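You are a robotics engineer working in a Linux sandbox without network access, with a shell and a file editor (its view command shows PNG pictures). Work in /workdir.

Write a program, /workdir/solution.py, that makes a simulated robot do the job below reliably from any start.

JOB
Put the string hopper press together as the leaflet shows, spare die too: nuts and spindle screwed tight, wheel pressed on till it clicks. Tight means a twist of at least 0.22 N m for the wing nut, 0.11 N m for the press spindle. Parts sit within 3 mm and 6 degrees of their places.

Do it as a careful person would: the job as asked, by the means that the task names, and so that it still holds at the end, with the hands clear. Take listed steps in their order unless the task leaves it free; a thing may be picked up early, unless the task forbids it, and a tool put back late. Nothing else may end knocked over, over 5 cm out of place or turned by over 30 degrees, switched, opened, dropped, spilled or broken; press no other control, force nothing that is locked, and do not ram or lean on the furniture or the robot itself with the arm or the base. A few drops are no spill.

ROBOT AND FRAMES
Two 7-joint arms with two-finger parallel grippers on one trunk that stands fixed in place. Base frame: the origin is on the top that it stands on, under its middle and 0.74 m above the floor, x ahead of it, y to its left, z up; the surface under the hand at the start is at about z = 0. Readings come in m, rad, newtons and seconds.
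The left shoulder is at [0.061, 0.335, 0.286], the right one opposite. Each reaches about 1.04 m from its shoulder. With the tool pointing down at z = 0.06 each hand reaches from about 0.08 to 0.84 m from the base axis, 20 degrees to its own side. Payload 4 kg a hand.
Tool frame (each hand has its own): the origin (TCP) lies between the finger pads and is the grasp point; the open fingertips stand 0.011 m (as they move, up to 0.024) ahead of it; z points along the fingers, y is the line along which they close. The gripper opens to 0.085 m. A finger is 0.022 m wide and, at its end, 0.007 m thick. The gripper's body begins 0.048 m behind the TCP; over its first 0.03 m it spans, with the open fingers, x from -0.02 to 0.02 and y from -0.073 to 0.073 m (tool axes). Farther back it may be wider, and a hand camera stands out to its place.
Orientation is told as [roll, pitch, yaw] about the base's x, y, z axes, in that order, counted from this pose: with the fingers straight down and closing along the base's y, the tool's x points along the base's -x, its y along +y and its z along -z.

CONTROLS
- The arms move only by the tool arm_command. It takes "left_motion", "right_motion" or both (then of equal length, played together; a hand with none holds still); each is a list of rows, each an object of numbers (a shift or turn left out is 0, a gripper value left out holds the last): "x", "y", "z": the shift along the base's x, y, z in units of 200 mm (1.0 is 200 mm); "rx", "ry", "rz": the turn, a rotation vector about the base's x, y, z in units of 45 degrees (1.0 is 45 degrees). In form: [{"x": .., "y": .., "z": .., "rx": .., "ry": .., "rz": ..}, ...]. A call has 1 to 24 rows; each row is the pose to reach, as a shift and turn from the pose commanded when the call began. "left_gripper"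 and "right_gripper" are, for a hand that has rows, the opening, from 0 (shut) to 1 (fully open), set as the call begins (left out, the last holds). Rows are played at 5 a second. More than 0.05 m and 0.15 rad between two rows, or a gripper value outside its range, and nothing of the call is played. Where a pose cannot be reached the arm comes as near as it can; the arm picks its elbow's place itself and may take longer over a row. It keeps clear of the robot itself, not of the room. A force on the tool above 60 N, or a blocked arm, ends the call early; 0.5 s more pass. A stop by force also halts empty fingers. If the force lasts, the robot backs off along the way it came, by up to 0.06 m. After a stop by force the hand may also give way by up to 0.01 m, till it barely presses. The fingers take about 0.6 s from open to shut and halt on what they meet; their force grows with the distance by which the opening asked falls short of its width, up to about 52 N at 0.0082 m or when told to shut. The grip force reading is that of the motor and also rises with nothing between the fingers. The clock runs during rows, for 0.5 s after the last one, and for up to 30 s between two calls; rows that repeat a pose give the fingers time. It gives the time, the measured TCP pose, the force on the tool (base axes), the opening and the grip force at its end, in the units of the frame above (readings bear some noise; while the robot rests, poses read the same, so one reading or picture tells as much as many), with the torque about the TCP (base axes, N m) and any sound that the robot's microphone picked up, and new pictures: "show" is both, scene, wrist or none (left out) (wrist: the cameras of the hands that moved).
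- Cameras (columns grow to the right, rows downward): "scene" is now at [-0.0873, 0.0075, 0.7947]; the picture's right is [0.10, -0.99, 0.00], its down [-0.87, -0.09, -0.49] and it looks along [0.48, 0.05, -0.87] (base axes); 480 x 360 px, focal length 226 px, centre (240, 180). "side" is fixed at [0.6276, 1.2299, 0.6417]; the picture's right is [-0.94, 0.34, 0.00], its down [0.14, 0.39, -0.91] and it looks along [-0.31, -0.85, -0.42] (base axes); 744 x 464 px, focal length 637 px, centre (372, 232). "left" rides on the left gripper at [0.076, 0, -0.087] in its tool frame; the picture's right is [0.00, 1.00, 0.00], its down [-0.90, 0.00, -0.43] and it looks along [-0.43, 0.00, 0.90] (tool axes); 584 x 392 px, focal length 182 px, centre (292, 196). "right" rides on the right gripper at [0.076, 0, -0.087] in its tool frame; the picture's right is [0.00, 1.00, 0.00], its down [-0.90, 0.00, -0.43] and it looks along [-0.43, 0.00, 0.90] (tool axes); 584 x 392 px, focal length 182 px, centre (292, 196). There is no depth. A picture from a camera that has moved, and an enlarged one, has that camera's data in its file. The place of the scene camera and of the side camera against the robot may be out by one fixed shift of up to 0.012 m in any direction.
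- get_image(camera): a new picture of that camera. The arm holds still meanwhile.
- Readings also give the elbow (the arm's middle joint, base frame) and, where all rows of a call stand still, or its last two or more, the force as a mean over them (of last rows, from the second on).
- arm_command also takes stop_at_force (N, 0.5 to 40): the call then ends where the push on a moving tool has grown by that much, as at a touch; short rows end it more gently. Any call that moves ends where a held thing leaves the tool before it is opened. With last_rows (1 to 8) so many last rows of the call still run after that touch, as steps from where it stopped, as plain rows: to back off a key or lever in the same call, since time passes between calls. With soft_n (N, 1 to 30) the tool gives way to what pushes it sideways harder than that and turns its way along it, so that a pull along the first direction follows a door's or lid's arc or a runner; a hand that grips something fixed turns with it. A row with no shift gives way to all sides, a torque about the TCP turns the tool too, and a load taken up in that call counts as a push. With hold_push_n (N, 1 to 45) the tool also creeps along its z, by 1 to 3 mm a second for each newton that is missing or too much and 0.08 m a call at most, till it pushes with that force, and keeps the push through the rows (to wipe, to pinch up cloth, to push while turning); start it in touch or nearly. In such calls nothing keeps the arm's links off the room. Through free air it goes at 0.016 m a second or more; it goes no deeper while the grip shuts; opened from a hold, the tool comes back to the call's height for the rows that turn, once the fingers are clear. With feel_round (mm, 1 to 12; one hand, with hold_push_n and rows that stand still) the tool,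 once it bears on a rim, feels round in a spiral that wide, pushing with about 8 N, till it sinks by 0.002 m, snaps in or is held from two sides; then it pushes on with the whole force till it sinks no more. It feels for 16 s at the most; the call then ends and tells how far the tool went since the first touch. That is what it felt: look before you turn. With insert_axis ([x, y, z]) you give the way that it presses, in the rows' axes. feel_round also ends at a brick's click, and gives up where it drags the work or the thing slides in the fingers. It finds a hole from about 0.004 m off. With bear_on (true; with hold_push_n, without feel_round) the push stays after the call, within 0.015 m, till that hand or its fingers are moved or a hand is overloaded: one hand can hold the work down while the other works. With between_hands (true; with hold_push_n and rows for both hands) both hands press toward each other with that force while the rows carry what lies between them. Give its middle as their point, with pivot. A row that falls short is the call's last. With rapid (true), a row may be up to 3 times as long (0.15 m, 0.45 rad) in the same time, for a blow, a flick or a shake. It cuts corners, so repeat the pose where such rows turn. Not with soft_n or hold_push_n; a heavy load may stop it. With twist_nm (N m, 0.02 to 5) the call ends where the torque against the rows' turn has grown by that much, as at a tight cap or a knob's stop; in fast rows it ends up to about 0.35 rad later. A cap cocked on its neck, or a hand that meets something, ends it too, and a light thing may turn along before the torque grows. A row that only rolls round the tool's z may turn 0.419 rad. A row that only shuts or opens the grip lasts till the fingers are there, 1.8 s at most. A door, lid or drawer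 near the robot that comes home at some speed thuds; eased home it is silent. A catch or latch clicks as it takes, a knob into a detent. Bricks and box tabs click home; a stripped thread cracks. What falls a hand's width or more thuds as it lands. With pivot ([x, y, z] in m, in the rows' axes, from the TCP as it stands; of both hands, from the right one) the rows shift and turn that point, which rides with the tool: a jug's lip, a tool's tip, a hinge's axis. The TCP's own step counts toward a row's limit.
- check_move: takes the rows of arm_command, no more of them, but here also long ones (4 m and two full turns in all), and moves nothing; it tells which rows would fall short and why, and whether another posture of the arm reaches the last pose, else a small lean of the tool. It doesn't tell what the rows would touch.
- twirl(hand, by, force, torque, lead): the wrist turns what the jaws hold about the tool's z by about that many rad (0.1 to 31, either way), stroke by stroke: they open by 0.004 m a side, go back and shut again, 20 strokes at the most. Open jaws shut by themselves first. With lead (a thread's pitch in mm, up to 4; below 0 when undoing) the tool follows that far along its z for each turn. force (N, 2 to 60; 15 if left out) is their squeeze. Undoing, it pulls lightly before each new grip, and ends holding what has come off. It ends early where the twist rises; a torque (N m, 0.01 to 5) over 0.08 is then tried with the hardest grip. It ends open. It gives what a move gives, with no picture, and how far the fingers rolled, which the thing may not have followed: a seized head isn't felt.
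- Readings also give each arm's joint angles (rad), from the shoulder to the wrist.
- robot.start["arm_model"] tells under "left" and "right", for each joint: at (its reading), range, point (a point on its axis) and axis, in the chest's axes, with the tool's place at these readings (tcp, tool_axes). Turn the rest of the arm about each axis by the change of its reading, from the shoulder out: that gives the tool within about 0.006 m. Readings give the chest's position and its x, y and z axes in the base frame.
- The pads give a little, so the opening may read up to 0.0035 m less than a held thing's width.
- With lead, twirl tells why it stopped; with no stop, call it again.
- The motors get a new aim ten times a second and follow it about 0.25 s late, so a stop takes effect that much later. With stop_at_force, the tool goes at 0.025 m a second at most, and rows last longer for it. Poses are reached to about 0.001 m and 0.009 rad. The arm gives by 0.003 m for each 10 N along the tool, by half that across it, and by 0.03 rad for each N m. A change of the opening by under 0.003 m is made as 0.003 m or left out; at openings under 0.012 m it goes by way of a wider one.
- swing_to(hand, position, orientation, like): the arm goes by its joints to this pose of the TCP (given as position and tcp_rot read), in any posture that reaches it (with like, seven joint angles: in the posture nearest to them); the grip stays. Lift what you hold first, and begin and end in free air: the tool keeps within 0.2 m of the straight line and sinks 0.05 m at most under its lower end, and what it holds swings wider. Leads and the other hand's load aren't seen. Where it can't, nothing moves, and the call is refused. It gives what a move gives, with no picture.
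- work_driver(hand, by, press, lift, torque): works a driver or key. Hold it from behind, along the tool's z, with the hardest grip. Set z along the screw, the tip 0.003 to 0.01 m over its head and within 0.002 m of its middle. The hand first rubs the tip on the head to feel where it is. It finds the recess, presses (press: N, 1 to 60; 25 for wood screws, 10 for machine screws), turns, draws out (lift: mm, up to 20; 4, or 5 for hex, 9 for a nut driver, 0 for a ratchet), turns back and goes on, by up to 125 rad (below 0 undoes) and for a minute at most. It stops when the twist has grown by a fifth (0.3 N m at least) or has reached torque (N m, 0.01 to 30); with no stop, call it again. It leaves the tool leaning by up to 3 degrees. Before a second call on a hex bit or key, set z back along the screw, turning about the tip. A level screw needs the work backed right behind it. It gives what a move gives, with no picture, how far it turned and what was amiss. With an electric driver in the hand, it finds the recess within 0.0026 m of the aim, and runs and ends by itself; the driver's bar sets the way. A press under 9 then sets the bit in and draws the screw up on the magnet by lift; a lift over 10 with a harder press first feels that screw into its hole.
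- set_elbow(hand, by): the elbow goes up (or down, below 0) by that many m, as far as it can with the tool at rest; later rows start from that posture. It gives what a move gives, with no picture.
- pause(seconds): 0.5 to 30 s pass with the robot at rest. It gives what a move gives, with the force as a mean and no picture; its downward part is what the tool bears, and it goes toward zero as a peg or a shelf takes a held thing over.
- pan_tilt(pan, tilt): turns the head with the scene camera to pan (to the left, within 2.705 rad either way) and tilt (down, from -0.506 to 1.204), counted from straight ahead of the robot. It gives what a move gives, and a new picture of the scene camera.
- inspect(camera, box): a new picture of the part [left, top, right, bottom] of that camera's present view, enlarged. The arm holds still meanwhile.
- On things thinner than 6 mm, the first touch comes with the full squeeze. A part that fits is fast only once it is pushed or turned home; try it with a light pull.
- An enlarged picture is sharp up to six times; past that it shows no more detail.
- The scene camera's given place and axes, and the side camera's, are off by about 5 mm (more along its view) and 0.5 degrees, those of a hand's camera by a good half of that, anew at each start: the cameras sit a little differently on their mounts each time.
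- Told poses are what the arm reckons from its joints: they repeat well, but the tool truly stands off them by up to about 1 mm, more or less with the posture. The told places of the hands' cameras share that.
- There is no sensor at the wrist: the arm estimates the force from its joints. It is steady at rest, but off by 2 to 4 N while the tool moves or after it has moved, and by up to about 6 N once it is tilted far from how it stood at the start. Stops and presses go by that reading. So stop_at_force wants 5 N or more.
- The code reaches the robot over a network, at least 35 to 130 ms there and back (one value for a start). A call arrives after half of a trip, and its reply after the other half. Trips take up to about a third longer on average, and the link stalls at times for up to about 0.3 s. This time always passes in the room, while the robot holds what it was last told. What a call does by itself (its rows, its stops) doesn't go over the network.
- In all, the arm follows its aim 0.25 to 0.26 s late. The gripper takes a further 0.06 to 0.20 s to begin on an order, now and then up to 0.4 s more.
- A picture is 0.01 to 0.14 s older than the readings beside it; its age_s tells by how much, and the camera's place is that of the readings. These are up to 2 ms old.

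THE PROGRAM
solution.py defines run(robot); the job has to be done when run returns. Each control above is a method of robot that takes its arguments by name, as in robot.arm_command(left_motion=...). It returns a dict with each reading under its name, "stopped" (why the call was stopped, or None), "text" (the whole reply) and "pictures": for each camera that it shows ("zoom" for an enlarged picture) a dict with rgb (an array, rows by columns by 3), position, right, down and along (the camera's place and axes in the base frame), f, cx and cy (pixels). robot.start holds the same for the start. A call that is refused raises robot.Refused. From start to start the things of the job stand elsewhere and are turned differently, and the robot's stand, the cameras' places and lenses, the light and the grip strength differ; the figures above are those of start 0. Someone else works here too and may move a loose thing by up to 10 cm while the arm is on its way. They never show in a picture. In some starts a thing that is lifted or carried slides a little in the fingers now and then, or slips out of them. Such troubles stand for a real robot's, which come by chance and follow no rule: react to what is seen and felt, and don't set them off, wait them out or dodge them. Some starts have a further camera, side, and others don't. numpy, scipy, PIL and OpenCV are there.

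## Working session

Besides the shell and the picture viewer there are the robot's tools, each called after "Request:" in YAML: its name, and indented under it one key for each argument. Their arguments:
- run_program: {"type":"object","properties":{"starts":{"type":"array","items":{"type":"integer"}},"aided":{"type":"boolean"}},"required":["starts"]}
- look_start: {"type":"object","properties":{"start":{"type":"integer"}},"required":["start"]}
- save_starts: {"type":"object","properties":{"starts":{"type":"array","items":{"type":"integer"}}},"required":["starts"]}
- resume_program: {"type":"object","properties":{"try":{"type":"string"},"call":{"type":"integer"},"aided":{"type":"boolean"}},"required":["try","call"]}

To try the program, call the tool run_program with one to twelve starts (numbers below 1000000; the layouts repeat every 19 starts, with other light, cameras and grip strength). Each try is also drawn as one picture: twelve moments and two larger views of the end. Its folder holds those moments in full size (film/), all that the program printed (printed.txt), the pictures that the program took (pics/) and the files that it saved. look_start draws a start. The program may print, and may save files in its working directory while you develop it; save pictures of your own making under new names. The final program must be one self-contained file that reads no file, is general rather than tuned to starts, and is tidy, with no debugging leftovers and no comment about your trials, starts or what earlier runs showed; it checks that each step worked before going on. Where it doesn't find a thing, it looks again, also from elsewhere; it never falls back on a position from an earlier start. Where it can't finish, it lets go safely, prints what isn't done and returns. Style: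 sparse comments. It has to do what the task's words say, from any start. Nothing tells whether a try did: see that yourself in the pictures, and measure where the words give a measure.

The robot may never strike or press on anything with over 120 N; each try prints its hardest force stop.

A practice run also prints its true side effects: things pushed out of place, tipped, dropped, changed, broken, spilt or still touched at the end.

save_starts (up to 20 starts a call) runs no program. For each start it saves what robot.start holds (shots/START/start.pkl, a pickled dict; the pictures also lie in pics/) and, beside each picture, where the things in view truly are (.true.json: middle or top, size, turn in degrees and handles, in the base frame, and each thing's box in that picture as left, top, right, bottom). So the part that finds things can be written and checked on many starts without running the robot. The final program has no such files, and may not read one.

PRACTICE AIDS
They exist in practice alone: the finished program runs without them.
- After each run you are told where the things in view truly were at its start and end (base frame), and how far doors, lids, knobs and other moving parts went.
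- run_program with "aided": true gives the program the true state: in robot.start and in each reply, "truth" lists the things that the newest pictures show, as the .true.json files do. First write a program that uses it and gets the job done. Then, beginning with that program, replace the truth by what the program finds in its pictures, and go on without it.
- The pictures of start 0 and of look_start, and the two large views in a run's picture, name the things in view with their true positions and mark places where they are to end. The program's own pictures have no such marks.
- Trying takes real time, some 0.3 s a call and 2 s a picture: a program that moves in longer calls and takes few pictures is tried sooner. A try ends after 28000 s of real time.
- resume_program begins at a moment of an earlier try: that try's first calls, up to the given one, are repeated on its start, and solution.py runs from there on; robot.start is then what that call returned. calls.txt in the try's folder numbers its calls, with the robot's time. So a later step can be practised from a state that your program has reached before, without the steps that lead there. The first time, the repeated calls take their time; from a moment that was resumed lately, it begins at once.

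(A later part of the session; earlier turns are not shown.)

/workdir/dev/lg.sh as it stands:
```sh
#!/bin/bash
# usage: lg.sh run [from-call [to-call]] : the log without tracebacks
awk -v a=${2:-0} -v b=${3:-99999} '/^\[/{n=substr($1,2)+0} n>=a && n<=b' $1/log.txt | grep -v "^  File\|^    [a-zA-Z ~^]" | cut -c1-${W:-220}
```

```bash
cd /workdir; echo "--- 94"; W=210 dev/lg.sh runs/043_start94 650 775 | cut -c1-210 | head -130
```

```text
--- 94
[650 t=1299]     swing r   -> [ 353.6 -437.3  313.9] F [-1.2  0.3  2.8] T [-48.  10. -13.] o 70.5 ff 0.0 j7 -0.808  
[651 t=1302]     swing r   -> [ 479.1 -314.1  350.9] F [0.1 0.8 2.7] T [-60.  48.  -5.] o 70.5 ff 0.0 j7 -0.97  
[652 t=1304]     arm_c r [ 14.5 118.9   4.5  -0.   -0.1   0.1]  -> [ 493.7 -194.9  355.4] F [0.  0.4 3.4] T [-57.  49.  -1.] o 70.5 ff 0.0 j7 -0.859  
[653 t=1306]     arm_c r [ 3.5 29.5  1.  -0.1 -0.  -0.2] {'stop_at_force': 9} -> [ 496.6 -166.   356. ] F [-0.6  1.   3. ] T [-61.  42.  -5.] o 70.5 ff 0.1 j7 -0.833  
[654 t=1307]     arm_c r [ 0.6  0.6  0.4 -0.1 -0.  -0.1]  -> [ 497.4 -165.   357.2] F [0.  0.8 3.5] T [-64.  53. -15.] o 70.5 ff 0.1 j7 -0.827  
[655 t=1308]     arm_c r [0 0 0 0 0 0] {'right_gripper': 0.0} -> [ 498.2 -165.6  356.8] F [ 3.4 -0.9  4. ] T [-60.  47.   3.] o 53.7 ff 37.7 j7 -0.826  
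[656 t=1309]     arm_c l [0 0 0 0 0 0] {'left_gripper': 0.761} -> [ 499.8 -138.8  357.4] F [ 1.4 -3.3  0.6] T [ 18.   6. -20.] o 64.8 ff 0.0 j7 0.658  
[657 t=1311]     arm_c l [ 17.9 148.9   4.9   0.    0.    0. ]  -> [517.3  11.  362.3] F [ 1.5 -3.3  0.7] T [ 26. -11. -33.] o 64.8 ff 0.1 j7 0.581  
[658 t=1311] sight_held hand wheel [658] score 0.37 n 606 d [-0.5 -1.1 -2.1] r [-0.1 -0.8 -0.6] at [ 498.8 -154.7  357.2] tilt 92.8
[658 t=1311] sight_held hand wheel [658] score 0.37 n 606 d [-0.5 -1.1 -2.1] r [-0.1 -0.8 -0.6] at [ 498.8 -154.7  357.2] tilt 92.8
[659 t=1314]     swing l   -> [494.    4.5 381. ] F [ 2.8 -4.8  2.1] T [ 57.  14. -24.] o 64.8 ff 0.1 j7 0.785  
[660 t=1319]     swing l   -> [441.3 370.1 429.8] F [ 2.2 -3.4  3. ] T [48. 41. 22.] o 64.8 ff 0.0 j7 0.742  
[661 t=1323]     swing l   -> [259.4 666.9 358. ] F [ 1.9 -1.5  0.7] T [25. 10.  6.] o 64.8 ff 0.0 j7 0.827  
[662 t=1325]     swing r   -> [344.6 -51.6 442.8] F [-0.5 -0.1  1.1] T [-23.  24. -25.] o 53.7 ff 37.1 j7 -0.89  
[662 t=1325] !!!! SETBACK swing_to was refused: it found no way there; nothing moved
[663 t=1325] REFUSED swing_to swing_to was refused: it found no way there; nothing moved
[664 t=1327]     swing r   -> [296.3  -2.2 370.3] F [-1.4  0.3 -0.1] T [ 17.  -3. -12.] o 53.7 ff 37.2 j7 -0.944  
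[665 t=1329]     swing r   -> [275.8  15.7 261.3] F [ 0.1  0.4 -1.4] T [-2.  7. -6.] o 53.7 ff 36.6 j7 -0.937  
[666 t=1329] sight_stand press stand [666] score 0.67 n 237 d [1.1 0.2 0. ] r [0.  0.  0.1] at [281.9 -44.4 104. ] tilt 0.0
[667 t=1330]     arm_c r [ -0.2 -90.2 -14.1  -0.1   0.   -0.2]  -> [274.4 -74.8 247.8] F [-0.9  0.7  1. ] T [3. 8. 1.] o 53.7 ff 37.4 j7 -0.881  
[668 t=1330] sight_held hand wheel [668] score 0.35 n 594 d [ 0.2 -0.3 -1.3] r [ 0.1  1.1 -0.2] at [274.9 -74.5 238.8] tilt 1.1
[668 t=1330] sight_held hand wheel [668] score 0.23 n 587 d [ 1.5 -0.1 -4.4] r [-0.2  0.1 -0.1] at [276.  -75.1 241.8] tilt 0.1
[668 t=1330] line_up press spindle [668] score 0.51 n 74 d [ 1.5 -0.1 -0.1] r [0. 0. 0.] at [277.3 -74.4 183.7] tilt 0.0
[669 t=1331]     arm_c r [ 2.6  0.  -2.1  0.3  1.   0.1]  -> [278.1 -74.9 245.7] F [-1.5 -1.5 -1.4] T [ 17. -14.  -9.] o 53.7 ff 37.3 j7 -0.841  
[670 t=1332]     arm_c r [-1.1  0.1  0.   0.5  0.   0.2]  -> [277.1 -75.  245.6] F [ 0.1 -1.5 -0.9] T [35. 12.  2.] o 53.7 ff 36.9 j7 -0.834  
[671 t=1332] sight_held hand wheel [671] score 0.35 n 595 d [-0.1 -0.2 -0. ] r [ 0.1 -0.1 -0.1] at [277.4 -74.4 236.6] tilt 0.3
[671 t=1332] sight_held hand wheel [671] score 0.23 n 592 d [ 2.   0.1 -4.7] r [-0.7 -1.2 -0.5] at [279.3 -75.5 241.3] tilt 1.4
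[671 t=1332] line_up press spindle [671] score 0.50 n 37 d [0.1 0.3 0. ] r [0. 0. 0.] at [277.5 -74.1 183.7] tilt 0.0
[672 t=1333]     arm_c r [-0.1 -0.   0.1 -0.3  0.  -0.4]  -> [276.9 -74.8 246.5] F [ 1.2 -0.7  0.9] T [28. 20.  1.] o 53.7 ff 37.3 j7 -0.843  
[673 t=1335]     arm_c r [ -0.   -0.  -24.4   0.    0.    0. ] {'stop_at_force': 10} -> [277.4 -74.4 237.9] F [ 1.1 -0.3  1.8] T [ 7. 13.  5.] o 53.7 ff 37.2 j7 -0.822 STOP stopped in row 2 (right hand): the fo
[674 t=1335]     arm_c r [0.  0.  8.6 0.  0.  0. ]  -> [277.  -74.9 246.1] F [-2.6 -0.8  0.8] T [ 27. -35.  14.] o 53.7 ff 37.6 j7 -0.836  
[675 t=1335] sight_held hand wheel [675] score 0.35 n 594 d [-0.3 -0.   0.1] r [-0.   0.   0.1] at [277.  -74.1 237. ] tilt 0.3
[675 t=1335] sight_held hand wheel [675] score 0.23 n 592 d [ 1.7  0.3 -4.5] r [-1.  -1.1 -0.3] at [278.8 -75.3 241.6] tilt 1.4
[675 t=1335] line_up press spindle [675] score 0.51 n 38 d [-0.1  0.3  0. ] r [0. 0. 0.] at [277.2 -74.1 183.7] tilt 0.0
[676 t=1337]     arm_c r [ -0.   -0.  -23.9   0.    0.    0. ] {'stop_at_force': 10} -> [277.8 -74.4 237.9] F [0.  0.6 2. ] T [-5. 13.  5.] o 53.7 ff 37.5 j7 -0.813 STOP stopped in row 1 (right hand): the force
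[677 t=1354]     arm_c r [0 0 0 0 0 0] {'hold_push_n': 10, 'feel_round': 4, 'insert_axis': [0, 0, -1]} -> [277.3 -74.2 237.9] F [-2.8 -0.6  8. ] T [ -8. -16. -16.] o 53.7 ff 37.4 j7 -0.768  right joints allow a
[678 t=1355]     arm_c r [ -0.   -0.  -15.7   0.    0.    0. ] {'stop_at_force': 10} -> [276.9 -74.4 237.8] F [-2.5  3.4  2.1] T [-38. -22.  15.] o 53.7 ff 37.4 j7 -0.768 STOP stopped in row 1 (right hand): the
[679 t=1356]     arm_c r [0.  0.  8.3 0.  0.  0. ]  -> [277.2 -74.4 246.4] F [-1.7 -0.2  0.2] T [  7. -15.  -4.] o 53.7 ff 37.2 j7 -0.782  
[680 t=1356] sight_held hand wheel [680] score 0.34 n 592 d [ 0.   0.2 -0.1] r [-0.   0.1  0. ] at [277.2 -73.8 237.5] tilt 0.1
[680 t=1356] sight_held hand wheel [680] score 0.23 n 590 d [ 2.  -0.1 -4.6] r [ 0.9 -1.2  0.3] at [279.1 -74.4 242. ] tilt 1.7
[680 t=1356] line_up press spindle [680] score 0.47 n 41 d [0.  0.4 0. ] r [0. 0. 0.] at [277.3 -74.1 183.7] tilt 0.0
[681 t=1357]     arm_c r [ 0.2 -0.6 -0.8 -0.1 -0.  -0.1]  -> [278.1 -74.7 245.7] F [-0.7  1.5  1. ] T [-25.  15. -11.] o 53.7 ff 37.9 j7 -0.785  
[682 t=1358]     arm_c r [ -0.   -0.  -23.7   0.    0.    0. ] {'stop_at_force': 10} -> [278.2 -74.3 237.9] F [-1.3  0.   1.5] T [13.  1. -1.] o 53.7 ff 37.4 j7 -0.766 STOP stopped in row 1 (right hand): the fo
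[683 t=1376]     arm_c r [0 0 0 0 0 0] {'hold_push_n': 10, 'feel_round': 4, 'insert_axis': [0, 0, -1]} -> [277.8 -73.6 237.8] F [-5.5  1.1 11.6] T [-25. -13.   1.] o 53.7 ff 37.3 j7 -0.728  right joints allow a
[684 t=1377]     arm_c r [ -0.   -0.  -15.8   0.    0.    0. ] {'stop_at_force': 10} -> [278.1 -73.7 237.8] F [-1.8  1.3  1.6] T [-29. -24.  -4.] o 53.7 ff 37.3 j7 -0.724 STOP stopped in row 1 (right hand): the
[685 t=1394]     arm_c r [0 0 0 0 0 0] {'hold_push_n': 10, 'feel_round': 4, 'insert_axis': [0, 0, -1]} -> [277.5 -73.4 237.7] F [-0.8 -2.2 10.1] T [-6. 15. -3.] o 53.7 ff 37.0 j7 -0.721  right joints allow a tu
[686 t=1394]     arm_c r [ -0.   -0.  -15.7   0.    0.    0. ] {'stop_at_force': 10} -> [277.4 -72.4 237.7] F [0.  1.2 1.9] T [-23.  14.   3.] o 53.7 ff 37.9 j7 -0.71 STOP stopped in row 1 (right hand): the for
[687 t=1395]     arm_c r [0. 0. 8. 0. 0. 0.]  -> [278.2 -72.7 245.7] F [0.3 1.8 0.5] T [-18.  12.  -4.] o 53.7 ff 37.2 j7 -0.714  
[687 t=1395] !!!! SETBACK the hand wheel does not go down into its place
[688 t=1396]     arm_c r [0. 0. 0. 0. 0. 0.] {'stop_at_force': 15} -> [278.1 -72.6 245.4] F [0.4 1.7 0.6] T [-17.  13.  -3.] o 53.7 ff 37.0 j7 -0.714  
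[688 t=1396] ==== STEP 14 hand wheel
[689 t=1398]     swing r   -> [276.9  15.9 261. ] F [-0.5  1.6  0. ] T [-16.   1.  -1.] o 53.7 ff 36.9 j7 -0.731  
[690 t=1398] sight_stand press stand [690] score 0.67 n 243 d [1.1 0.5 0.1] r [0. 0. 0.] at [281.8 -44.  104.1] tilt 0.0
[691 t=1399]     arm_c r [  0.5 -90.9 -15.4   0.    0.   -0.1]  -> [277.4 -76.6 244.9] F [0.  1.1 1. ] T [-19.   2.  -4.] o 53.7 ff 37.4 j7 -0.606  
[692 t=1399] sight_held hand wheel [692] score 0.36 n 590 d [ 0.1 -0.1 -0.4] r [-0.   0.2 -0. ] at [277.5 -76.  236.4] tilt 0.2
[692 t=1399] sight_held hand wheel [692] score 0.24 n 594 d [ 2.1 -0.5 -4.9] r [ 0.9 -1.2  0.3] at [279.4 -76.3 240.8] tilt 1.4
[692 t=1399] line_up press spindle [692] score 0.51 n 36 d [0. 0. 0.] r [0. 0. 0.] at [277.4 -74.4 183.7] tilt 0.0
[693 t=1400]     arm_c r [-0.1  1.5  0.3  0.1  0.2  0. ]  -> [277.5 -74.2 245.4] F [-0.7  0.4  0.3] T [ -1. -19.   9.] o 53.7 ff 37.4 j7 -0.607  
[694 t=1401]     arm_c r [-0.2 -0.9 -0.2  0.2  0.2 -0.1]  -> [277.5 -75.6 245.3] F [-1.3  0.8 -2. ] T [-10. -11.   6.] o 53.7 ff 37.3 j7 -0.595  
[695 t=1402]     arm_c r [ -0.   -0.  -23.7   0.    0.    0. ] {'stop_at_force': 10} -> [278.4 -75.7 237.7] F [0.5 0.6 0. ] T [-4. 18.  0.] o 53.7 ff 37.6 j7 -0.579 STOP stopped in row 1 (right hand): the force
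[696 t=1403]     arm_c r [0.  0.  7.6 0.  0.  0. ]  -> [277.  -75.7 245.4] F [0.9 0.5 0.9] T [-2. 15. -6.] o 53.7 ff 37.5 j7 -0.593  
[697 t=1403] sight_held hand wheel [697] score 0.36 n 592 d [ 0.2 -0.1  0.2] r [ 0.1 -0.   0.1] at [277.2 -75.  236.7] tilt 0.5
[697 t=1403] sight_held hand wheel [697] score 0.24 n 596 d [ 2.6 -0.1 -5. ] r [ 0.1 -1.2  0.2] at [279.6 -75.8 241.9] tilt 1.6
[697 t=1403] line_up press spindle [697] score 0.48 n 40 d [ 0.1  0.2 -0. ] r [0. 0. 0.] at [277.4 -74.2 183.7] tilt 0.0
[698 t=1404]     arm_c r [ 0.1  0.6  0.  -0.4 -0.3  0.1]  -> [277.5 -74.4 245.3] F [1.  1.1 0.4] T [-11.  23.  -6.] o 53.7 ff 37.2 j7 -0.604  
[699 t=1405]     arm_c r [ -0.   -0.  -23.5   0.    0.    0. ] {'stop_at_force': 10} -> [277.8 -74.5 237.4] F [-0.4 -1.5  2.1] T [ 12.   9. -13.] o 53.7 ff 37.2 j7 -0.588 STOP stopped in row 1 (right hand): the
[700 t=1422]     arm_c r [0 0 0 0 0 0] {'hold_push_n': 10, 'feel_round': 4, 'insert_axis': [0, 0, -1]} -> [277.2 -74.1 237.6] F [-0.8 -2.4  9.1] T [-16.  11. -11.] o 53.7 ff 37.0 j7 -0.578  right joints allow a
[701 t=1423]     arm_c r [ -0.   -0.  -15.8   0.    0.    0. ] {'stop_at_force': 10} -> [277.7 -73.4 237.7] F [1.1 1.2 3.4] T [ 2. 24.  1.] o 53.7 ff 36.4 j7 -0.564 STOP stopped in row 1 (right hand): the force
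[702 t=1424]     arm_c r [0.  0.  7.6 0.  0.  0. ]  -> [277.6 -73.8 245.3] F [0.3 1.1 1.1] T [-13.  -1.   1.] o 53.7 ff 36.7 j7 -0.571  
[703 t=1424] sight_held hand wheel [703] score 0.35 n 591 d [-0.2  0.2  0.2] r [0.1 0.  0.1] at [277.6 -73.3 236.4] tilt 0.1
[703 t=1424] sight_held hand wheel [703] score 0.23 n 592 d [ 2.5  0.2 -5.7] r [-0.2 -1.6 -0. ] at [280.2 -74.2 242.3] tilt 1.7
[703 t=1424] line_up press spindle [703] score 0.51 n 39 d [ 0.3  0.  -0. ] r [0. 0. 0.] at [277.6 -74.4 183.7] tilt 0.0
[704 t=1425]     arm_c r [-0.3 -1.1  0.3 -0.1 -0.1  0.1]  -> [277.4 -74.8 246. ] F [0.9 0.5 0.6] T [ 1. 18.  4.] o 53.7 ff 37.1 j7 -0.571  
[705 t=1426]     arm_c r [ -0.  -0. -24.   0.   0.   0.] {'stop_at_force': 10} -> [276.9 -74.6 237.5] F [-2.   0.2  2.5] T [15.  2.  3.] o 53.7 ff 37.2 j7 -0.559 STOP stopped in row 2 (right hand): the force on
[706 t=1443]     arm_c r [0 0 0 0 0 0] {'hold_push_n': 10, 'feel_round': 4, 'insert_axis': [0, 0, -1]} -> [277.1 -73.5 237.5] F [-3.7  1.3  9. ] T [-17.   1.  -5.] o 53.7 ff 37.2 j7 -0.55  right joints allow a 
[707 t=1444]     arm_c r [ -0.   -0.  -15.5   0.    0.    0. ] {'stop_at_force': 10} -> [277.3 -73.5 237.5] F [-1.   2.3  1.5] T [-14.  -3.  -4.] o 53.7 ff 37.2 j7 -0.541 STOP stopped in row 1 (right hand): the
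[708 t=1461]     arm_c r [0 0 0 0 0 0] {'hold_push_n': 10, 'feel_round': 4, 'insert_axis': [0, 0, -1]} -> [276.1 -72.6 237.6] F [-2.1 -0.5  8.4] T [13. 45. -7.] o 53.7 ff 37.1 j7 -0.529  right joints allow a tu
[709 t=1462]     arm_c r [ -0.   -0.  -15.6   0.    0.    0. ] {'stop_at_force': 10} -> [277.  -72.8 237.4] F [-1.4  0.2  2.2] T [ 2. -4. -2.] o 53.7 ff 36.9 j7 -0.518 STOP stopped in row 1 (right hand): the fo
[710 t=1463]     arm_c r [0.  0.  8.6 0.  0.  0. ]  -> [277.2 -72.5 246.1] F [-0.7  1.   1.2] T [-6. -1. -4.] o 53.7 ff 36.4 j7 -0.532  
[710 t=1463] !!!! SETBACK the hand wheel does not go down into its place
[711 t=1464]     arm_c r [0. 0. 0. 0. 0. 0.] {'stop_at_force': 15} -> [277.1 -72.7 245.8] F [-0.6  1.   1.2] T [-7. -1. -3.] o 53.7 ff 37.0 j7 -0.531  
[711 t=1464] SETDOWN right
[712 t=1466]     swing r   -> [358.6 136.6  87.7] F [-0.9  1.7  0.8] T [-24.   6.  -9.] o 53.7 ff 36.8 j7 -0.449  
[713 t=1470]     arm_c r [ -0.   -0.  -69.7   0.    0.    0. ] {'stop_at_force': 7} -> [358.3 136.4  31.7] F [-0.4 -0.6  1.8] T [ 5.  7. -1.] o 53.7 ff 36.7 j7 -0.405 STOP stopped in row 3 (right hand): the for
[714 t=1471]     arm_c r [0 0 0 0 0 0] {'right_gripper': 0.761} -> [358.4 136.4  31.7] F [0.1 0.  1.2] T [8. 8. 0.] o 65.1 ff 0.0 j7 -0.405  
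[715 t=1474]     arm_c r [ 0.5 -0.5 60.   0.   0.   0. ] {'stop_at_force': 12} -> [359.2 136.   92.2] F [0.7 0.2 0.6] T [ 2. 25.  4.] o 65.1 ff 0.1 j7 -0.442  
[716 t=1475]     arm_c l [0 0 0 0 0 0] {'left_gripper': 1.0} -> [259.7 666.8 358. ] F [ 1.8 -1.7  0.7] T [28.  8.  7.] o 85.2 ff 0.0 j7 0.829  
[717 t=1478]     swing r   -> [ 434.6 -225.4  436.1] F [0.6 0.9 0.2] T [-16.  25.  -8.] o 65.1 ff 0.1 j7 -0.305  
[718 t=1480]     swing r   -> [ 260.  -667.1  357.6] F [2.3 1.1 0.8] T [-23.  28.   5.] o 65.1 ff 0.0 j7 -0.208  
[719 t=1484]     swing l   -> [332.7 130.3 295.8] F [ 0.7 -0.6  1.4] T [17.  5. 12.] o 85.2 ff 0.1 j7 0.398  
[721 t=1485]     swing l   -> [333.  231.  295.8] F [ 1.2 -2.6  1.3] T [40.  7.  2.] o 85.2 ff 0.1 j7 0.396  
[722 t=1485] update hand wheel [720, 722] score 0.33 n 333 d [-2.2  1.4 -3. ] r [-0.2  0.1  0. ] at [356.  138.3  19.8] tilt 0.0
[722 t=1485] find_parts ['hand wheel'] [720, 722] cpu 1 
  found      hand wheel 0.72 [356.  138.2  19.2] tilt 180
[722 t=1485] ==== STEP 14 hand wheel
[722 t=1485] plan hand wheel cpu 3.3 from [356.  138.2  19.2] to press spindle [277.3 -74.4 205.1] left 2.62 w 56 z [-0.0, 0.0, 1.0] at [ 0. -0. -8.]
[723 t=1490]     arm_c l [0 0 0 0 0 0] {'left_gripper': 0.871} -> [333.  230.9 295.7] F [ 1.2 -2.4  1.1] T [38.  4.  4.] o 74.4 ff 0.0 j7 0.396  
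[724 t=1494]     swing l   -> [355.7 138.2  95.1] F [ 0.2 -1.2  3.7] T [ 16. -15.  22.] o 74.4 ff 0.0 j7 0.353  
[725 t=1494] sight_loose hand wheel [725] score 0.70 n 312 d [ 1.4 -1.   0.7] r [ 0.   0.  -0.1] at [357.5 137.2  19.9] tilt 180.0
[726 t=1496]     arm_c l [  1.8  -1.  -38.2  -0.1  -0.2  -0.3] {'stop_at_force': 9} -> [358.  136.8  57.8] F [ 0.  -1.4  1.9] T [14. -4. 18.] o 74.4 ff 0.1 j7 0.433  
[727 t=1496] sight_loose hand wheel [727] score 0.71 n 313 d [ 0.  -0.1 -0.2] r [-0.  -0.  -0.1] at [357.5 137.2  19.6] tilt 180.0
[728 t=1498]     arm_c l [ -0.5   0.4 -21.2  -0.   -0.1   0.1] {'stop_at_force': 9} -> [356.8 138.4  36.7] F [ 0.3 -0.3  2.4] T [-3.  5. 20.] o 74.4 ff 0.0 j7 0.489  
[729 t=1498]     arm_c l [ 0.7 -1.2 -0.1 -0.1  0.2  0.1]  -> [358.3 136.3  36.5] F [-0.7  0.4  1. ] T [ -5. -14.   7.] o 74.4 ff 0.2 j7 0.496  
[730 t=1499]     arm_c l [-0.8  0.9  0.1  0.2  0.   0.2]  -> [356.8 137.8  36.4] F [-0.9 -0.5  0.6] T [  9. -18.   8.] o 74.4 ff 0.1 j7 0.499  
[731 t=1501]     arm_c l [0 0 0 0 0 0] {'left_gripper': 0.0} -> [357.  137.7  36.7] F [-1.2  0.1  0.4] T [  0. -21.   7.] o 57.9 ff 37.5 j7 0.496  
[732 t=1502]     arm_c l [ 0.  0. 60.  0.  0.  0.]  -> [357.3 137.6  96.6] F [ 0.6 -0.8  0.1] T [ 11. -13.  15.] o 57.9 ff 37.2 j7 0.36  
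[733 t=1502] sight_held hand wheel [733] score 0.85 n 313 d [-0.2 -0.2 -0. ] r [0.6 0.1 0.1] at [357.6 137.4  79.6] tilt 179.3
[733 t=1502] HANDOVER from left w 56 at [370.6 187.8 330.3] z [[0.19, -0.98, -0.12], [-0.18, 0.98, 0.12]]
[733 t=1502] !!!! SETBACK swing_to was refused: it found no way there; nothing moved
[734 t=1502] REFUSED swing_to swing_to was refused: it found no way there; nothing moved
[735 t=1506]     swing l   -> [368.1 144.2 299.5] F [ 1.5 -1.9 -0.7] T [32.  6. -8.] o 57.9 ff 37.6 j7 0.147  
[736 t=1509]     swing l   -> [370.6 187.4 329.8] F [ 0.9 -4.7  1.8] T [ 58.  10. -11.] o 57.9 ff 37.2 j7 0.065  
[737 t=1509] sight_held hand wheel [737] score 0.73 n 313 d [ 0.5 -0.4  0.5] r [-0.5 -0.6 -0.1] at [374.2 170.4 326.8] tilt 96.5
[738 t=1510]     arm_c r [0 0 0 0 0 0] {'right_gripper': 0.824} -> [ 260.4 -666.7  358. ] F [2.2 0.8 0.8] T [-21.  27.   4.] o 70.5 ff 0.0 j7 -0.208  
[738 t=1510] !!!! SETBACK swing_to was refused: it found no way there; nothing moved
[739 t=1510] REFUSED swing_to swing_to was refused: it found no way there; nothing moved
[740 t=1514]     swing r   -> [ 348.8 -257.   327.3] F [-1.9 -0.7  1.6] T [-28.  -3. -31.] o 70.5 ff 0.1 j7 0.703  
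[740 t=1514] !!!! SETBACK swing_to was refused: it found no way there; nothing moved
[741 t=1514] REFUSED swing_to swing_to was refused: it found no way there; nothing moved
[742 t=1516]     swing r   -> [ 369.9 -110.7  355.2] F [-1.8  1.3  2.2] T [-48.  13. -25.] o 70.5 ff 0.0 j7 1.141  
[743 t=1519]     swing r   -> [402.8  14.2 309. ] F [-1.  -0.2  1.9] T [-51.  31. -10.] o 70.5 ff 0.0 j7 1.571  
[744 t=1521]     arm_c r [-21.5 117.6  13.4  -0.    0.1  -0.1]  -> [380.5 131.8 322.3] F [-0.3 -0.9  1.2] T [-45.  41. -22.] o 70.5 ff 0.0 j7 1.648  
[745 t=1522]     arm_c r [-4.6 29.4  3.5 -0.   0.1 -0.1] {'stop_at_force': 9} -> [376.7 161.6 325.8] F [-1.  -0.9  3.1] T [-71.  36. -25.] o 70.5 ff 0.1 j7 1.656  
[746 t=1523]     arm_c r [-0.8 -0.4 -0.  -0.   0.1 -0.1]  -> [375.7 161.7 325.7] F [-0.5 -1.6  2.4] T [-57.  27. -15.] o 70.5 ff 0.0 j7 1.669  
[747 t=1524]     arm_c r [ 0.2 -0.5  0.1 -0.  -0.4  0.4]  -> [375.7 160.7 325.7] F [-1.2 -1.4  1.3] T [-39.  31. -24.] o 70.5 ff 0.0 j7 1.66  
[748 t=1526]     arm_c r [0 0 0 0 0 0] {'right_gripper': 0.0} -> [375.8 160.6 325.6] F [-0.9 -1.3  1.2] T [-38.  31. -21.] o 53.7 ff 37.2 j7 1.66  
[749 t=1526]     arm_c l [0 0 0 0 0 0] {'left_gripper': 0.811} -> [370.5 187.4 329.9] F [ 0.9 -4.7  2.2] T [ 54.   9. -11.] o 68.7 ff 0.1 j7 0.065  
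[750 t=1528]     arm_c l [-28.9 146.2  17.5   0.    0.    0. ]  -> [341.6 334.  347.2] F [ 3.  -5.3  1.1] T [ 41.  11. -35.] o 68.7 ff 0.0 j7 -0.133  
[751 t=1528] sight_held hand wheel [751] score 0.57 n 610 d [ 1.2 -0.8 -2. ] r [ 0.7 -0.2 -0.6] at [374.9 171.5 328. ] tilt 97.0
[752 t=1531]     swing l   -> [290.6 455.7 294.2] F [ 1.8 -4.4  1.1] T [ 57.   2. -13.] o 68.7 ff 0.0 j7 -0.096  
```

```bash
cd /workdir; echo "--- 88"; W=230 dev/lg.sh runs/043_start88 501 530 | head -40; echo "--- 89"; grep -a -B9 "TWIST 0.53" runs/043_start89/log.txt | cut -c1-260
```

```text
--- 88
[501 t=854]     arm_c r [0 0 0 0 0 0] {'right_gripper': 0.0} -> [ 390.5 -114.9  203.6] F [-1.3  2.  -0.6] T [-34. -18.  14.] o 17.8 ff 48.8 j7 1.44  
[502 t=860]     arm_c r [   0.     0.     0.     0.5    0.  -180. ] {'twist_nm': 0.5} -> [ 389.6 -114.9  203. ] F [-3.2  0.2  0. ] T [-19. -25.  12.] o 17.8 ff 48.8 j7 -1.211  
[503 t=861]     arm_c r [0 0 0 0 0 0] {'right_gripper': 0.588} -> [ 390.8 -115.9  203. ] F [-1.6  0.6  1.7] T [-68. -25.  14.] o 49.7 ff 0.1 j7 -1.208  
[503 t=861] TWIST -0.02
[504 t=861] upright wing nut score 0.58 n 278 d [ 0.   0.  -0.8] foot 166.0 yaw 1 tilt 0.0
[505 t=865]     arm_c r [  0.    0.    0.    0.   -0.4 180.4]  -> [ 390.6 -115.5  203.2] F [-0.5 -2.1  0.6] T [  4. -11.   0.] o 49.7 ff 0.2 j7 1.443  
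[506 t=865]     arm_c r [-0.3  0.2 -0.7 -0.4 -0.1 -0.4]  -> [ 390.5 -115.2  203. ] F [-5.2 -1.8 -0.9] T [ -3. -68.  -4.] o 49.7 ff 0.0 j7 1.449  
[507 t=867]     arm_c r [0 0 0 0 0 0] {'right_gripper': 0.0} -> [ 390.3 -114.9  203.1] F [-3.6 -0.3 -1.4] T [  2. -58. -10.] o 17.8 ff 48.8 j7 1.449  
[508 t=876]     arm_c r [   0.     0.     0.    -0.5   -0.  -180. ] {'twist_nm': 0.5} -> [ 390.3 -115.   202.5] F [-2.6 -0.2 -0.6] T [-42. -58.  28.] o 17.8 ff 48.7 j7 -1.189  
[509 t=878]     arm_c r [0 0 0 0 0 0] {'right_gripper': 0.588} -> [ 390.2 -115.   202.4] F [-3.2 -0.7 -0.5] T [-29. -56.  12.] o 49.7 ff 0.1 j7 -1.19  
[509 t=878] TWIST 0.16
[510 t=878] upright wing nut score 0.54 n 277 d [ 0.   0.1 -0.8] foot 165.3 yaw 1 tilt 0.0
[511 t=881]     arm_c r [  0.    0.    0.    0.4  -0.9 180.6]  -> [ 390.2 -114.8  203.1] F [-1.7 -1.3 -0.5] T [-33. -11.   4.] o 49.7 ff 0.0 j7 1.449  
[512 t=882]     arm_c r [ 0.1 -0.4 -1.4 -0.7 -0.1 -0. ]  -> [ 390.1 -116.   201.5] F [-1.7 -1.9 -0.5] T [-29.  -8.  -2.] o 49.7 ff 0.1 j7 1.457  
[513 t=883]     arm_c r [0 0 0 0 0 0] {'right_gripper': 0.0} -> [ 390.3 -114.9  201.7] F [-1.3  3.4 -0.8] T [-25. -18.   4.] o 17.8 ff 49.0 j7 1.457  
[514 t=886]     arm_c r [   0.     0.     0.     0.    -0.4 -180. ] {'twist_nm': 0.5} -> [ 390.7 -115.4  201.6] F [-0.4  0.1  1.2] T [-29.   0.   4.] o 16.8 ff 48.9 j7 0.709 STOP stopped in row 8 (right hand): the torque grew by t
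[515 t=887]     arm_c r [ 0.  0.  0.  0. -0. -4.]  -> [ 390.5 -115.2  201.6] F [-3.6 -0.1  0.4] T [-43. -63.  58.] o 17.1 ff 49.2 j7 0.661  
[516 t=887]     arm_c r [ 0.  0.  0.  0. -0. -4.]  -> [ 390.4 -115.   201.6] F [-1.7 -0.1  0.8] T [-30. -18.  60.] o 17.1 ff 49.3 j7 0.606  
[517 t=888]     arm_c r [ 0.  0.  0.  0. -0. -4.]  -> [ 390.4 -115.   201.6] F [-2.2 -0.9  0.9] T [-23. -24.  75.] o 17.1 ff 48.9 j7 0.539  
[518 t=889]     arm_c r [0 0 0 0 0 0] {'right_gripper': 0.588} -> [ 390.3 -115.   201.5] F [-4.1 -0.8  0.3] T [-38. -40.  21.] o 50.0 ff 0.1 j7 0.524  
[518 t=889] TWIST 0.54
[519 t=892]     arm_c r [-0.   0.3 60.   0.   0.   0. ] {'stop_at_force': 12} -> [ 390.2 -115.3  261.3] F [-0.9 -2.6 -0.5] T [ 20. -27. -14.] o 50.0 ff 0.0 j7 0.588  
[520 t=892] upright wing nut score 0.56 n 293 d [-0.  -0.2  0.5] foot 165.7 yaw 150 tilt 0.0
[520 t=892] ==== STEP 13 press spindle
[520 t=892] plan press spindle cpu 0.5 from [ 307.1 -341.8   24.8] to top bridge [390.4 -35.2 161.5] right 2.38 w 30 z [-0.64, 0.0, -0.77] at [10.1  0.  56.1]
[521 t=894]     arm_c r [0 0 0 0 0 0] {'right_gripper': 0.562} -> [ 390.2 -115.3  261. ] F [-0.9 -2.6 -0.5] T [ 19. -26. -13.] o 46.9 ff 0.0 j7 0.588  
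[522 t=896]     swing r   -> [430.8 -88.9 318.1] F [-1.  -1.7 -1.1] T [-19. -19.  -3.] o 46.9 ff 0.1 j7 0.672  
[523 t=900]     swing r   -> [ 293.5 -411.2   73.5] F [-1.7 -1.9 -0.7] T [-5.  7. -7.] o 46.9 ff 0.0 j7 -0.393  
[524 t=900] sight_loose press spindle [524] score 0.50 n 264 d [-0.4  1.  -0.1] r [-0.   0.   0.6] at [ 306.6 -340.8   24.7] tilt 90.0
[525 t=902]     arm_c r [  6.   31.6 -25.8  -0.2   0.2   0.9] {'stop_at_force': 9} -> [ 299.7 -379.    48.1] F [-3.8 -4.3 -0.5] T [ -1. -61. -21.] o 46.9 ff 0.1 j7 -0.368  
[526 t=902] sight_loose press spindle [526] score 0.51 n 221 d [ 0.4 -0.3 -0.1] r [-0.   0.  -0.4] at [ 307.  -341.2   24.7] tilt 90.0
[527 t=904]     arm_c r [  2.8  14.2 -13.3   0.2  -0.3  -0.7] {'stop_at_force': 9} -> [ 302.1 -364.8   34.3] F [-1.8 -3.   0. ] T [-17. -28.  13.] o 46.9 ff 0.0 j7 -0.333  
[528 t=905]     arm_c r [ 0.4 -0.   0.5  0.   0.2 -0.2]  -> [ 303.  -364.7   34.1] F [-1.2 -2.6 -0.5] T [ -7. -20.   6.] o 46.9 ff 0.0 j7 -0.332  
[529 t=906]     arm_c r [0 0 0 0 0 0] {'right_gripper': 0.0} -> [ 302.9 -364.7   35. ] F [-1.4 -3.5 -1.1] T [ 18. -25.   3.] o 30.1 ff 48.6 j7 -0.333  
[530 t=907]     arm_c r [ 0.  0. 60.  0.  0.  0.]  -> [ 302.9 -365.3   94.9] F [-1.5 -2.  -3.6] T [ -4. -26.  -8.] o 30.1 ff 48.4 j7 -0.424  
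--- 89
[558 t=953]     arm_c l [ 0.4  0.  -0.3 -0.1  0.5 -0.3]  -> [255.3  11.3 200.9] F [ 0.4 -0.9  1.4] T [11.  1. 32.] o 49.6 ff 0.1 j7 -1.236  
[559 t=954]     arm_c l [0 0 0 0 0 0] {'left_gripper': 0.0} -> [255.4  11.3 200.9] F [-0.9 -1.6  0.7] T [ 29. -53.  16.] o 18.1 ff 44.0 j7 -1.229  
[560 t=957]     arm_c l [   0.    0.    0.    0.    0. -180.] {'twist_nm': 0.5} -> [256.   11.  200.8] F [-0.5 -1.7  0.6] T [ 13. -38.   6.] o 16.6 ff 44.0 j7 -0.447 STOP stopped in row 8 (left hand): the torque grew by the amount asked; the commanded pose is 
[561 t=958]     arm_c l [ 0.  0.  0.  0.  0. -4.]  -> [255.6  11.  200.8] F [-2.  -1.6 -0.5] T [ 13. -40.  44.] o 17.0 ff 43.8 j7 -0.403  
[562 t=959]     arm_c l [ 0.  0.  0.  0. -0. -4.]  -> [255.5  10.8 200.7] F [ 0.  -1.5  1.2] T [ 25. -25.  45.] o 17.0 ff 43.9 j7 -0.342  
[563 t=959]     arm_c l [ 0.  0.  0.  0. -0. -4.]  -> [255.4  10.8 200.7] F [-1.6 -4.2 -0.8] T [ 56. -39.  45.] o 17.8 ff 44.3 j7 -0.288  
[564 t=960]     arm_c l [ 0.  0.  0.  0. -0. -4.]  -> [255.4  10.8 200.7] F [-0.7 -0.8  0.7] T [-19.   6.  59.] o 17.8 ff 43.3 j7 -0.234  
[565 t=961]     arm_c l [ 0.  0.  0.  0. -0. -4.]  -> [255.4  10.8 200.7] F [-1.1 -0.8 -0.5] T [ 19. -18.  80.] o 17.8 ff 44.0 j7 -0.173  
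[566 t=962]     arm_c l [0 0 0 0 0 0] {'left_gripper': 0.588} -> [255.4  10.8 200.6] F [-0.6 -1.2 -0.1] T [ 23. -23.  27.] o 50.3 ff 0.0 j7 -0.157  
[566 t=962] TWIST 0.53
```

```bash
cd /workdir; grep -a "hand wheel" runs/043_start94/log.txt | cut -c1-200 | head -16; sed -n 1,200p dev/src/30_motion.py
```

```text
  found      hand wheel 0.42 [ 270.3 -224.2   18.5] tilt 0
[435 t=744] update hand wheel [433, 435] score 0.42 n 297 d [-1.2  0.1  0.4] r [0.  0.  0.7] at [ 269.2 -224.1   19. ] tilt 0.0
[435 t=744] find_parts ['hand wheel'] [433, 435] cpu 3 
  found      hand wheel 0.46 [ 269.  -226.6   19.1] tilt 180
[475 t=805] update hand wheel [473, 475] score 0.50 n 118 d [ 0.2  1.2 -0.4] r [-0.  -0.   0.6] at [ 269.2 -225.4   18.7] tilt 180.0
[632 t=1270] ==== STEP 14 hand wheel
[632 t=1270] plan hand wheel cpu 3.4 from [ 269.2 -225.4   18.7] to press spindle [275.8 -74.4 205.2] left 2.54 w 56 z [0.0, 0.0, 1.0] at [ 0. -0. -8.]
[636 t=1278] sight_loose hand wheel [636] score 0.63 n 272 d [-1.2  0.7 -2.6] r [-0.   0.  -0.5] at [ 268.  -224.7   16.2] tilt 180.0
[638 t=1280] sight_loose hand wheel [638] score 0.65 n 273 d [ 0.2 -0.2 -0.5] r [ 0. -0. -0.] at [ 268.2 -224.9   15.7] tilt 180.0
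[643 t=1285] sight_held hand wheel [643] score 0.75 n 273 d [-1.7  0.2  1.2] r [-0.3 -0.9 -0.4] at [ 268.2 -223.5   74.7] tilt 179.0
[648 t=1295] sight_held hand wheel [648] score 0.81 n 270 d [ 0.7 -0.3 -0.5] r [0.5 0.9 0.1] at [ 498.4 -156.   356.8] tilt 92.1
[658 t=1311] sight_held hand wheel [658] score 0.37 n 606 d [-0.5 -1.1 -2.1] r [-0.1 -0.8 -0.6] at [ 498.8 -154.7  357.2] tilt 92.8
[658 t=1311] sight_held hand wheel [658] score 0.37 n 606 d [-0.5 -1.1 -2.1] r [-0.1 -0.8 -0.6] at [ 498.8 -154.7  357.2] tilt 92.8
[668 t=1330] sight_held hand wheel [668] score 0.35 n 594 d [ 0.2 -0.3 -1.3] r [ 0.1  1.1 -0.2] at [274.9 -74.5 238.8] tilt 1.1
[668 t=1330] sight_held hand wheel [668] score 0.23 n 587 d [ 1.5 -0.1 -4.4] r [-0.2  0.1 -0.1] at [276.  -75.1 241.8] tilt 0.1
[671 t=1332] sight_held hand wheel [671] score 0.35 n 595 d [-0.1 -0.2 -0. ] r [ 0.1 -0.1 -0.1] at [277.4 -74.4 236.6] tilt 0.3

# ------------------------------------------------------------------ motion

COARSE_HAND = np.concatenate([chain((0, 0, -0.01), (0, 0, -0.01), 0.055), chain((0, -0.03, -0.07), (0, 0.03, -0.07), 0.05),
                              chain((0.05, 0, -0.13), (0.05, 0, -0.13), 0.06), chain((0, 0, -0.13), (0, 0, -0.31), 0.05)])


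def gap_to(things, balls, reach=0.04, body=True):
    """The least gap, up to reach, between each set of balls and the things, the table or the robot's body."""
    x, y, z, radius = np.ascontiguousarray(np.moveaxis(balls, -1, 0))
    gaps, pad = z - radius, radius + reach
    near = x - pad < BODY[:, 0].max() + BODY[:, 3].max()
    if body and near.any():
        gaps[near] = np.minimum(gaps[near], (cdist(balls[near][:, :3], BODY[:, :3]) - BODY[:, 3]).min(1) - radius[near])
    for thing in things:
        lo, hi = thing.bounds
        near = (z - pad < hi[2]) & (y + pad > lo[1]) & (y - pad < hi[1]) & (x + pad > lo[0]) & (x - pad < hi[0])
        if near.any():
            gaps[near] = np.minimum(gaps[near], thing.distance(balls[near][:, :3]) - radius[near])
    return np.minimum(gaps.min(-1), reach)


def rows_for(shift, rot, n):
    steps = np.linspace(0, 1, n + 1)[1:, None] * np.r_[shift / 0.2, rot / (45 * DEG)]
    return [dict(zip(("x", "y", "z", "rx", "ry", "rz"), map(float, s))) for s in steps]


def lazy_path(lengths, clear):
    """A short path from node 0 to node 1, or None. Links are tested as needed; one that fails casts doubt on its neighbours."""
    doubt, verdicts = np.ones(len(lengths)), np.zeros(lengths.shape)
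    for _ in range(120):
        costs = (lengths * np.where(verdicts > 0, 1, doubt[:, None] * doubt) + 0.3) * (verdicts >= 0)
        total, before = dijkstra(costs, indices=1, return_predecessors=True)
        if not np.isfinite(total[0]):
            break
        path = [0]
        while path[-1] != 1:
            path.append(before[path[-1]])
        for a, b in zip(path, path[1:]):
            verdicts[a, b] = verdicts[b, a] = 1 if verdicts[a, b] or clear(a, b) else -1
            if verdicts[a, b] < 0:
                doubt[[a, b]] += 0.1
                break
        else:
            return path
    return None


def tree_path(ends, targets, clear):
    """A path between the ends by way of trees that grow from both, toward the targets and toward each other; or None."""
    trees = [[[end]] for end in ends]

    def grow(tree, target):
        path = tree[norm(np.array([p[-1] for p in tree]) - target).argmin()]
        for q in np.linspace(path[-1], target, int(norm(target - path[-1]) / 0.2) + 2)[1:]:
            if not clear(path[-1], q):
                break
            tree.append(path := path + [q])
        return path

    for i, target in enumerate(targets):
        one = grow(trees[i % 2], target)
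        other = grow(trees[1 - i % 2], one[-1])
        if np.allclose(one[-1], other[-1]):
            path, corners = (one + other[::-1])[::-1 if i % 2 else 1], [0]
            while corners[-1] < len(path) - 1:
                at = corners[-1]
                corners.append(next((j for j in range(len(path) - 1, at + 1, -1) if clear(path[at], path[j])), at + 1))
            return [path[j] for j in corners[1:]]
    return None


class Arm:
    """One arm: its readings, its moves and the search for clear postures and routes."""

    def __init__(self, cell, name):
        self.cell, self.name = cell, name
        self.links = Linkage(cell.robot.start, name)
        self.side = np.sign(self.links.shoulder[1])
        self.lens = cell.robot.start["pictures"][name]
        self.camera_error = np.eye(4)
        self.held = self.grip = self.rested = None
        self.rng = np.random.default_rng(0)

    @property
    def other(self):
        return next(a for a in self.cell.arms if a is not self)

    def reading(self, key):
        return self.cell.readings[f"{self.name}_{key}"]

    @property
    def tool(self):
        return frame(self.reading("position"), Rotation.from_euler("xyz", self.reading("tcp_rot")).as_matrix() @ DOWN)

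    @property
    def joints(self):
        return np.array(self.reading("joint angles"))

    @property
    def opening(self):
        return self.reading("opening")

    @property
    def force(self):
        return np.array(self.reading("force"))

    @property
    def twist(self):
        """The torque against a roll of the tool."""
        return -self.tool[:3, 2] @ self.reading("ft_torque")

    @property
    def wrist(self):
        """The last joint's angle, counted the way the tool rolls."""
        return self.joints[6] * self.links.signs[6]

    @property
    def balls(self):
        """The hand and what it holds, in the tool frame."""
        hand = hand_balls(self.opening)
        return np.r_[hand, carry_balls(self.grip, self.held.shape.balls)] if self.held else hand

    def body(self, q):
        T, limbs = self.links.balls(q)
        return T, np.concatenate([limbs, carry_balls(T, COARSE_HAND)], 1)

    def robot_in_sight(self):
        """Balls of the robot that may hide things from this arm's camera."""
        fingers = carry_balls(self.tool, before_camera(hand_balls(self.opening)))
        return np.concatenate([fingers, BODY, self.other.body(self.other.joints[None])[1][0]])

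    @cached_property
    def aside(self):
        """Postures that keep the arm out at its side, with the upper arm leaning away from the work."""
        poses = np.array([frame((0.27, 0.68 * self.side, 0.35), turn(a * Z) @ DOWN) for a in np.arange(12) * np.pi / 6])
        q = self.links.postures(poses).reshape(-1, 7)
        q = q[self.links.slack(q) > 0.25]
        lean = self.links.forward(q)[1][:, 3] @ (-0.3, self.side, 0)
        return q[lean > np.percentile(lean, 80)]

    def arm_gap(self, q, things, other_joints):
        """Clearance of the limbs from the things and the own hand, and of the whole arm from the other one."""
        balls, other = self.body(q)[1], self.other.body(other_joints[None])[1][0]
        return np.min([gap_to(things, balls[:, 3:16], 0.05) - 0.01, ball_gap(balls[:, 16:20], balls[:, :8]), ball_gap(balls, other)], 0)

    def travel_gap(self, q):
        things = self.cell.obstacles()
        return np.minimum(gap_to(things, carry_balls(self.links.forward(q)[0], self.balls)), self.arm_gap(q, things, self.other.joints))

    def rate(self, strokes, start=None):
        """The cost of the best rough posture for each stroke of tool poses, and all postures' costs and angles."""
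        count, length = strokes.shape[:2]
        q = self.links.postures(strokes.reshape(-1, 4, 4)).reshape(count, length, -1, 7)
        slack = self.links.slack(q).min(1)
        fine = (slack > JOINT_MARGIN) & (np.abs(np.diff(q, axis=1)).max((1, 3), initial=0) < 0.9)
        cost = (3 * np.maximum(0.35 - slack, 0) + 3 * np.maximum(0.4 - np.abs(q[..., 5]).min(1), 0)
                + 1.5 * np.maximum(np.abs(q[..., 1]).max(1) - 0.9, 0))
        if start is not None:
            change = np.abs(q[:, 0] - start)
            cost += 0.4 * change.max(-1) + 0.05 * change.sum(-1)
        cost = np.where(fine, cost, np.inf)
        return cost.min(1), cost, q[:, 0]

    def posture(self, stroke, start=None):
        """Joint angles at the stroke's first pose from which all of it is clear, or None."""
        _, cost, q = self.rate(stroke[None], self.joints if start is None else start)
        order = np.argsort(cost[0])[:24]
        order = order[np.isfinite(cost[0, order])]
        if not len(order):
            return None
        things, fine, q = self.cell.obstacles(), np.ones(len(order), bool), q[0, order]
        for i, T in enumerate(stroke):
            q, miss = self.links.follow(q, T)
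            fine &= (miss < 1e-3) & (self.links.slack(q) > 0.04) & (self.arm_gap(q, things, self.other.aside[0]) > 0.012)
            first = q if i == 0 else first
        return first[fine.argmax()] if fine.any() else None

    def waypoints(self, ends, stray, count=150):
        """Random postures round and between the two ends."""
        T = self.links.forward(ends)[0]
        share = self.rng.uniform(-0.3, 1.3, (count, 1))
        between, share = (share > 0) & (share < 1), np.clip(share, 0, 1)
        q = ends[0] * (1 - share) + ends[1] * share + between * self.rng.normal(0, stray, (count, 7))
        via = self.links.forward(q)[0]
        offsets = stray * self.rng.uniform((-0.4, -0.4, 0), (0.4, 0.4, 0.7), (count, 3))
        via[:, :3, 3] = T[0, :3, 3] * (1 - share) + T[1, :3, 3] * share + offsets
        return self.links.follow(q, via, 4)[0]

    def route(self, goal):
        """Postures that lead to goal by straight lines in joint space."""
        ends = np.array([self.joints, goal])
        margins = self.travel_gap(ends) - 0.004

        def clear(a, b, room):
            q = np.linspace(a, b, int(np.abs(b - a).max() / 0.04) + 2)
            need = (margins + 0.04 * np.abs(q[:, None] - ends).max(-1)).min(1)
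            return (self.travel_gap(q) > np.minimum(need, room)).all()

        if clear(*ends, 0.025):
```

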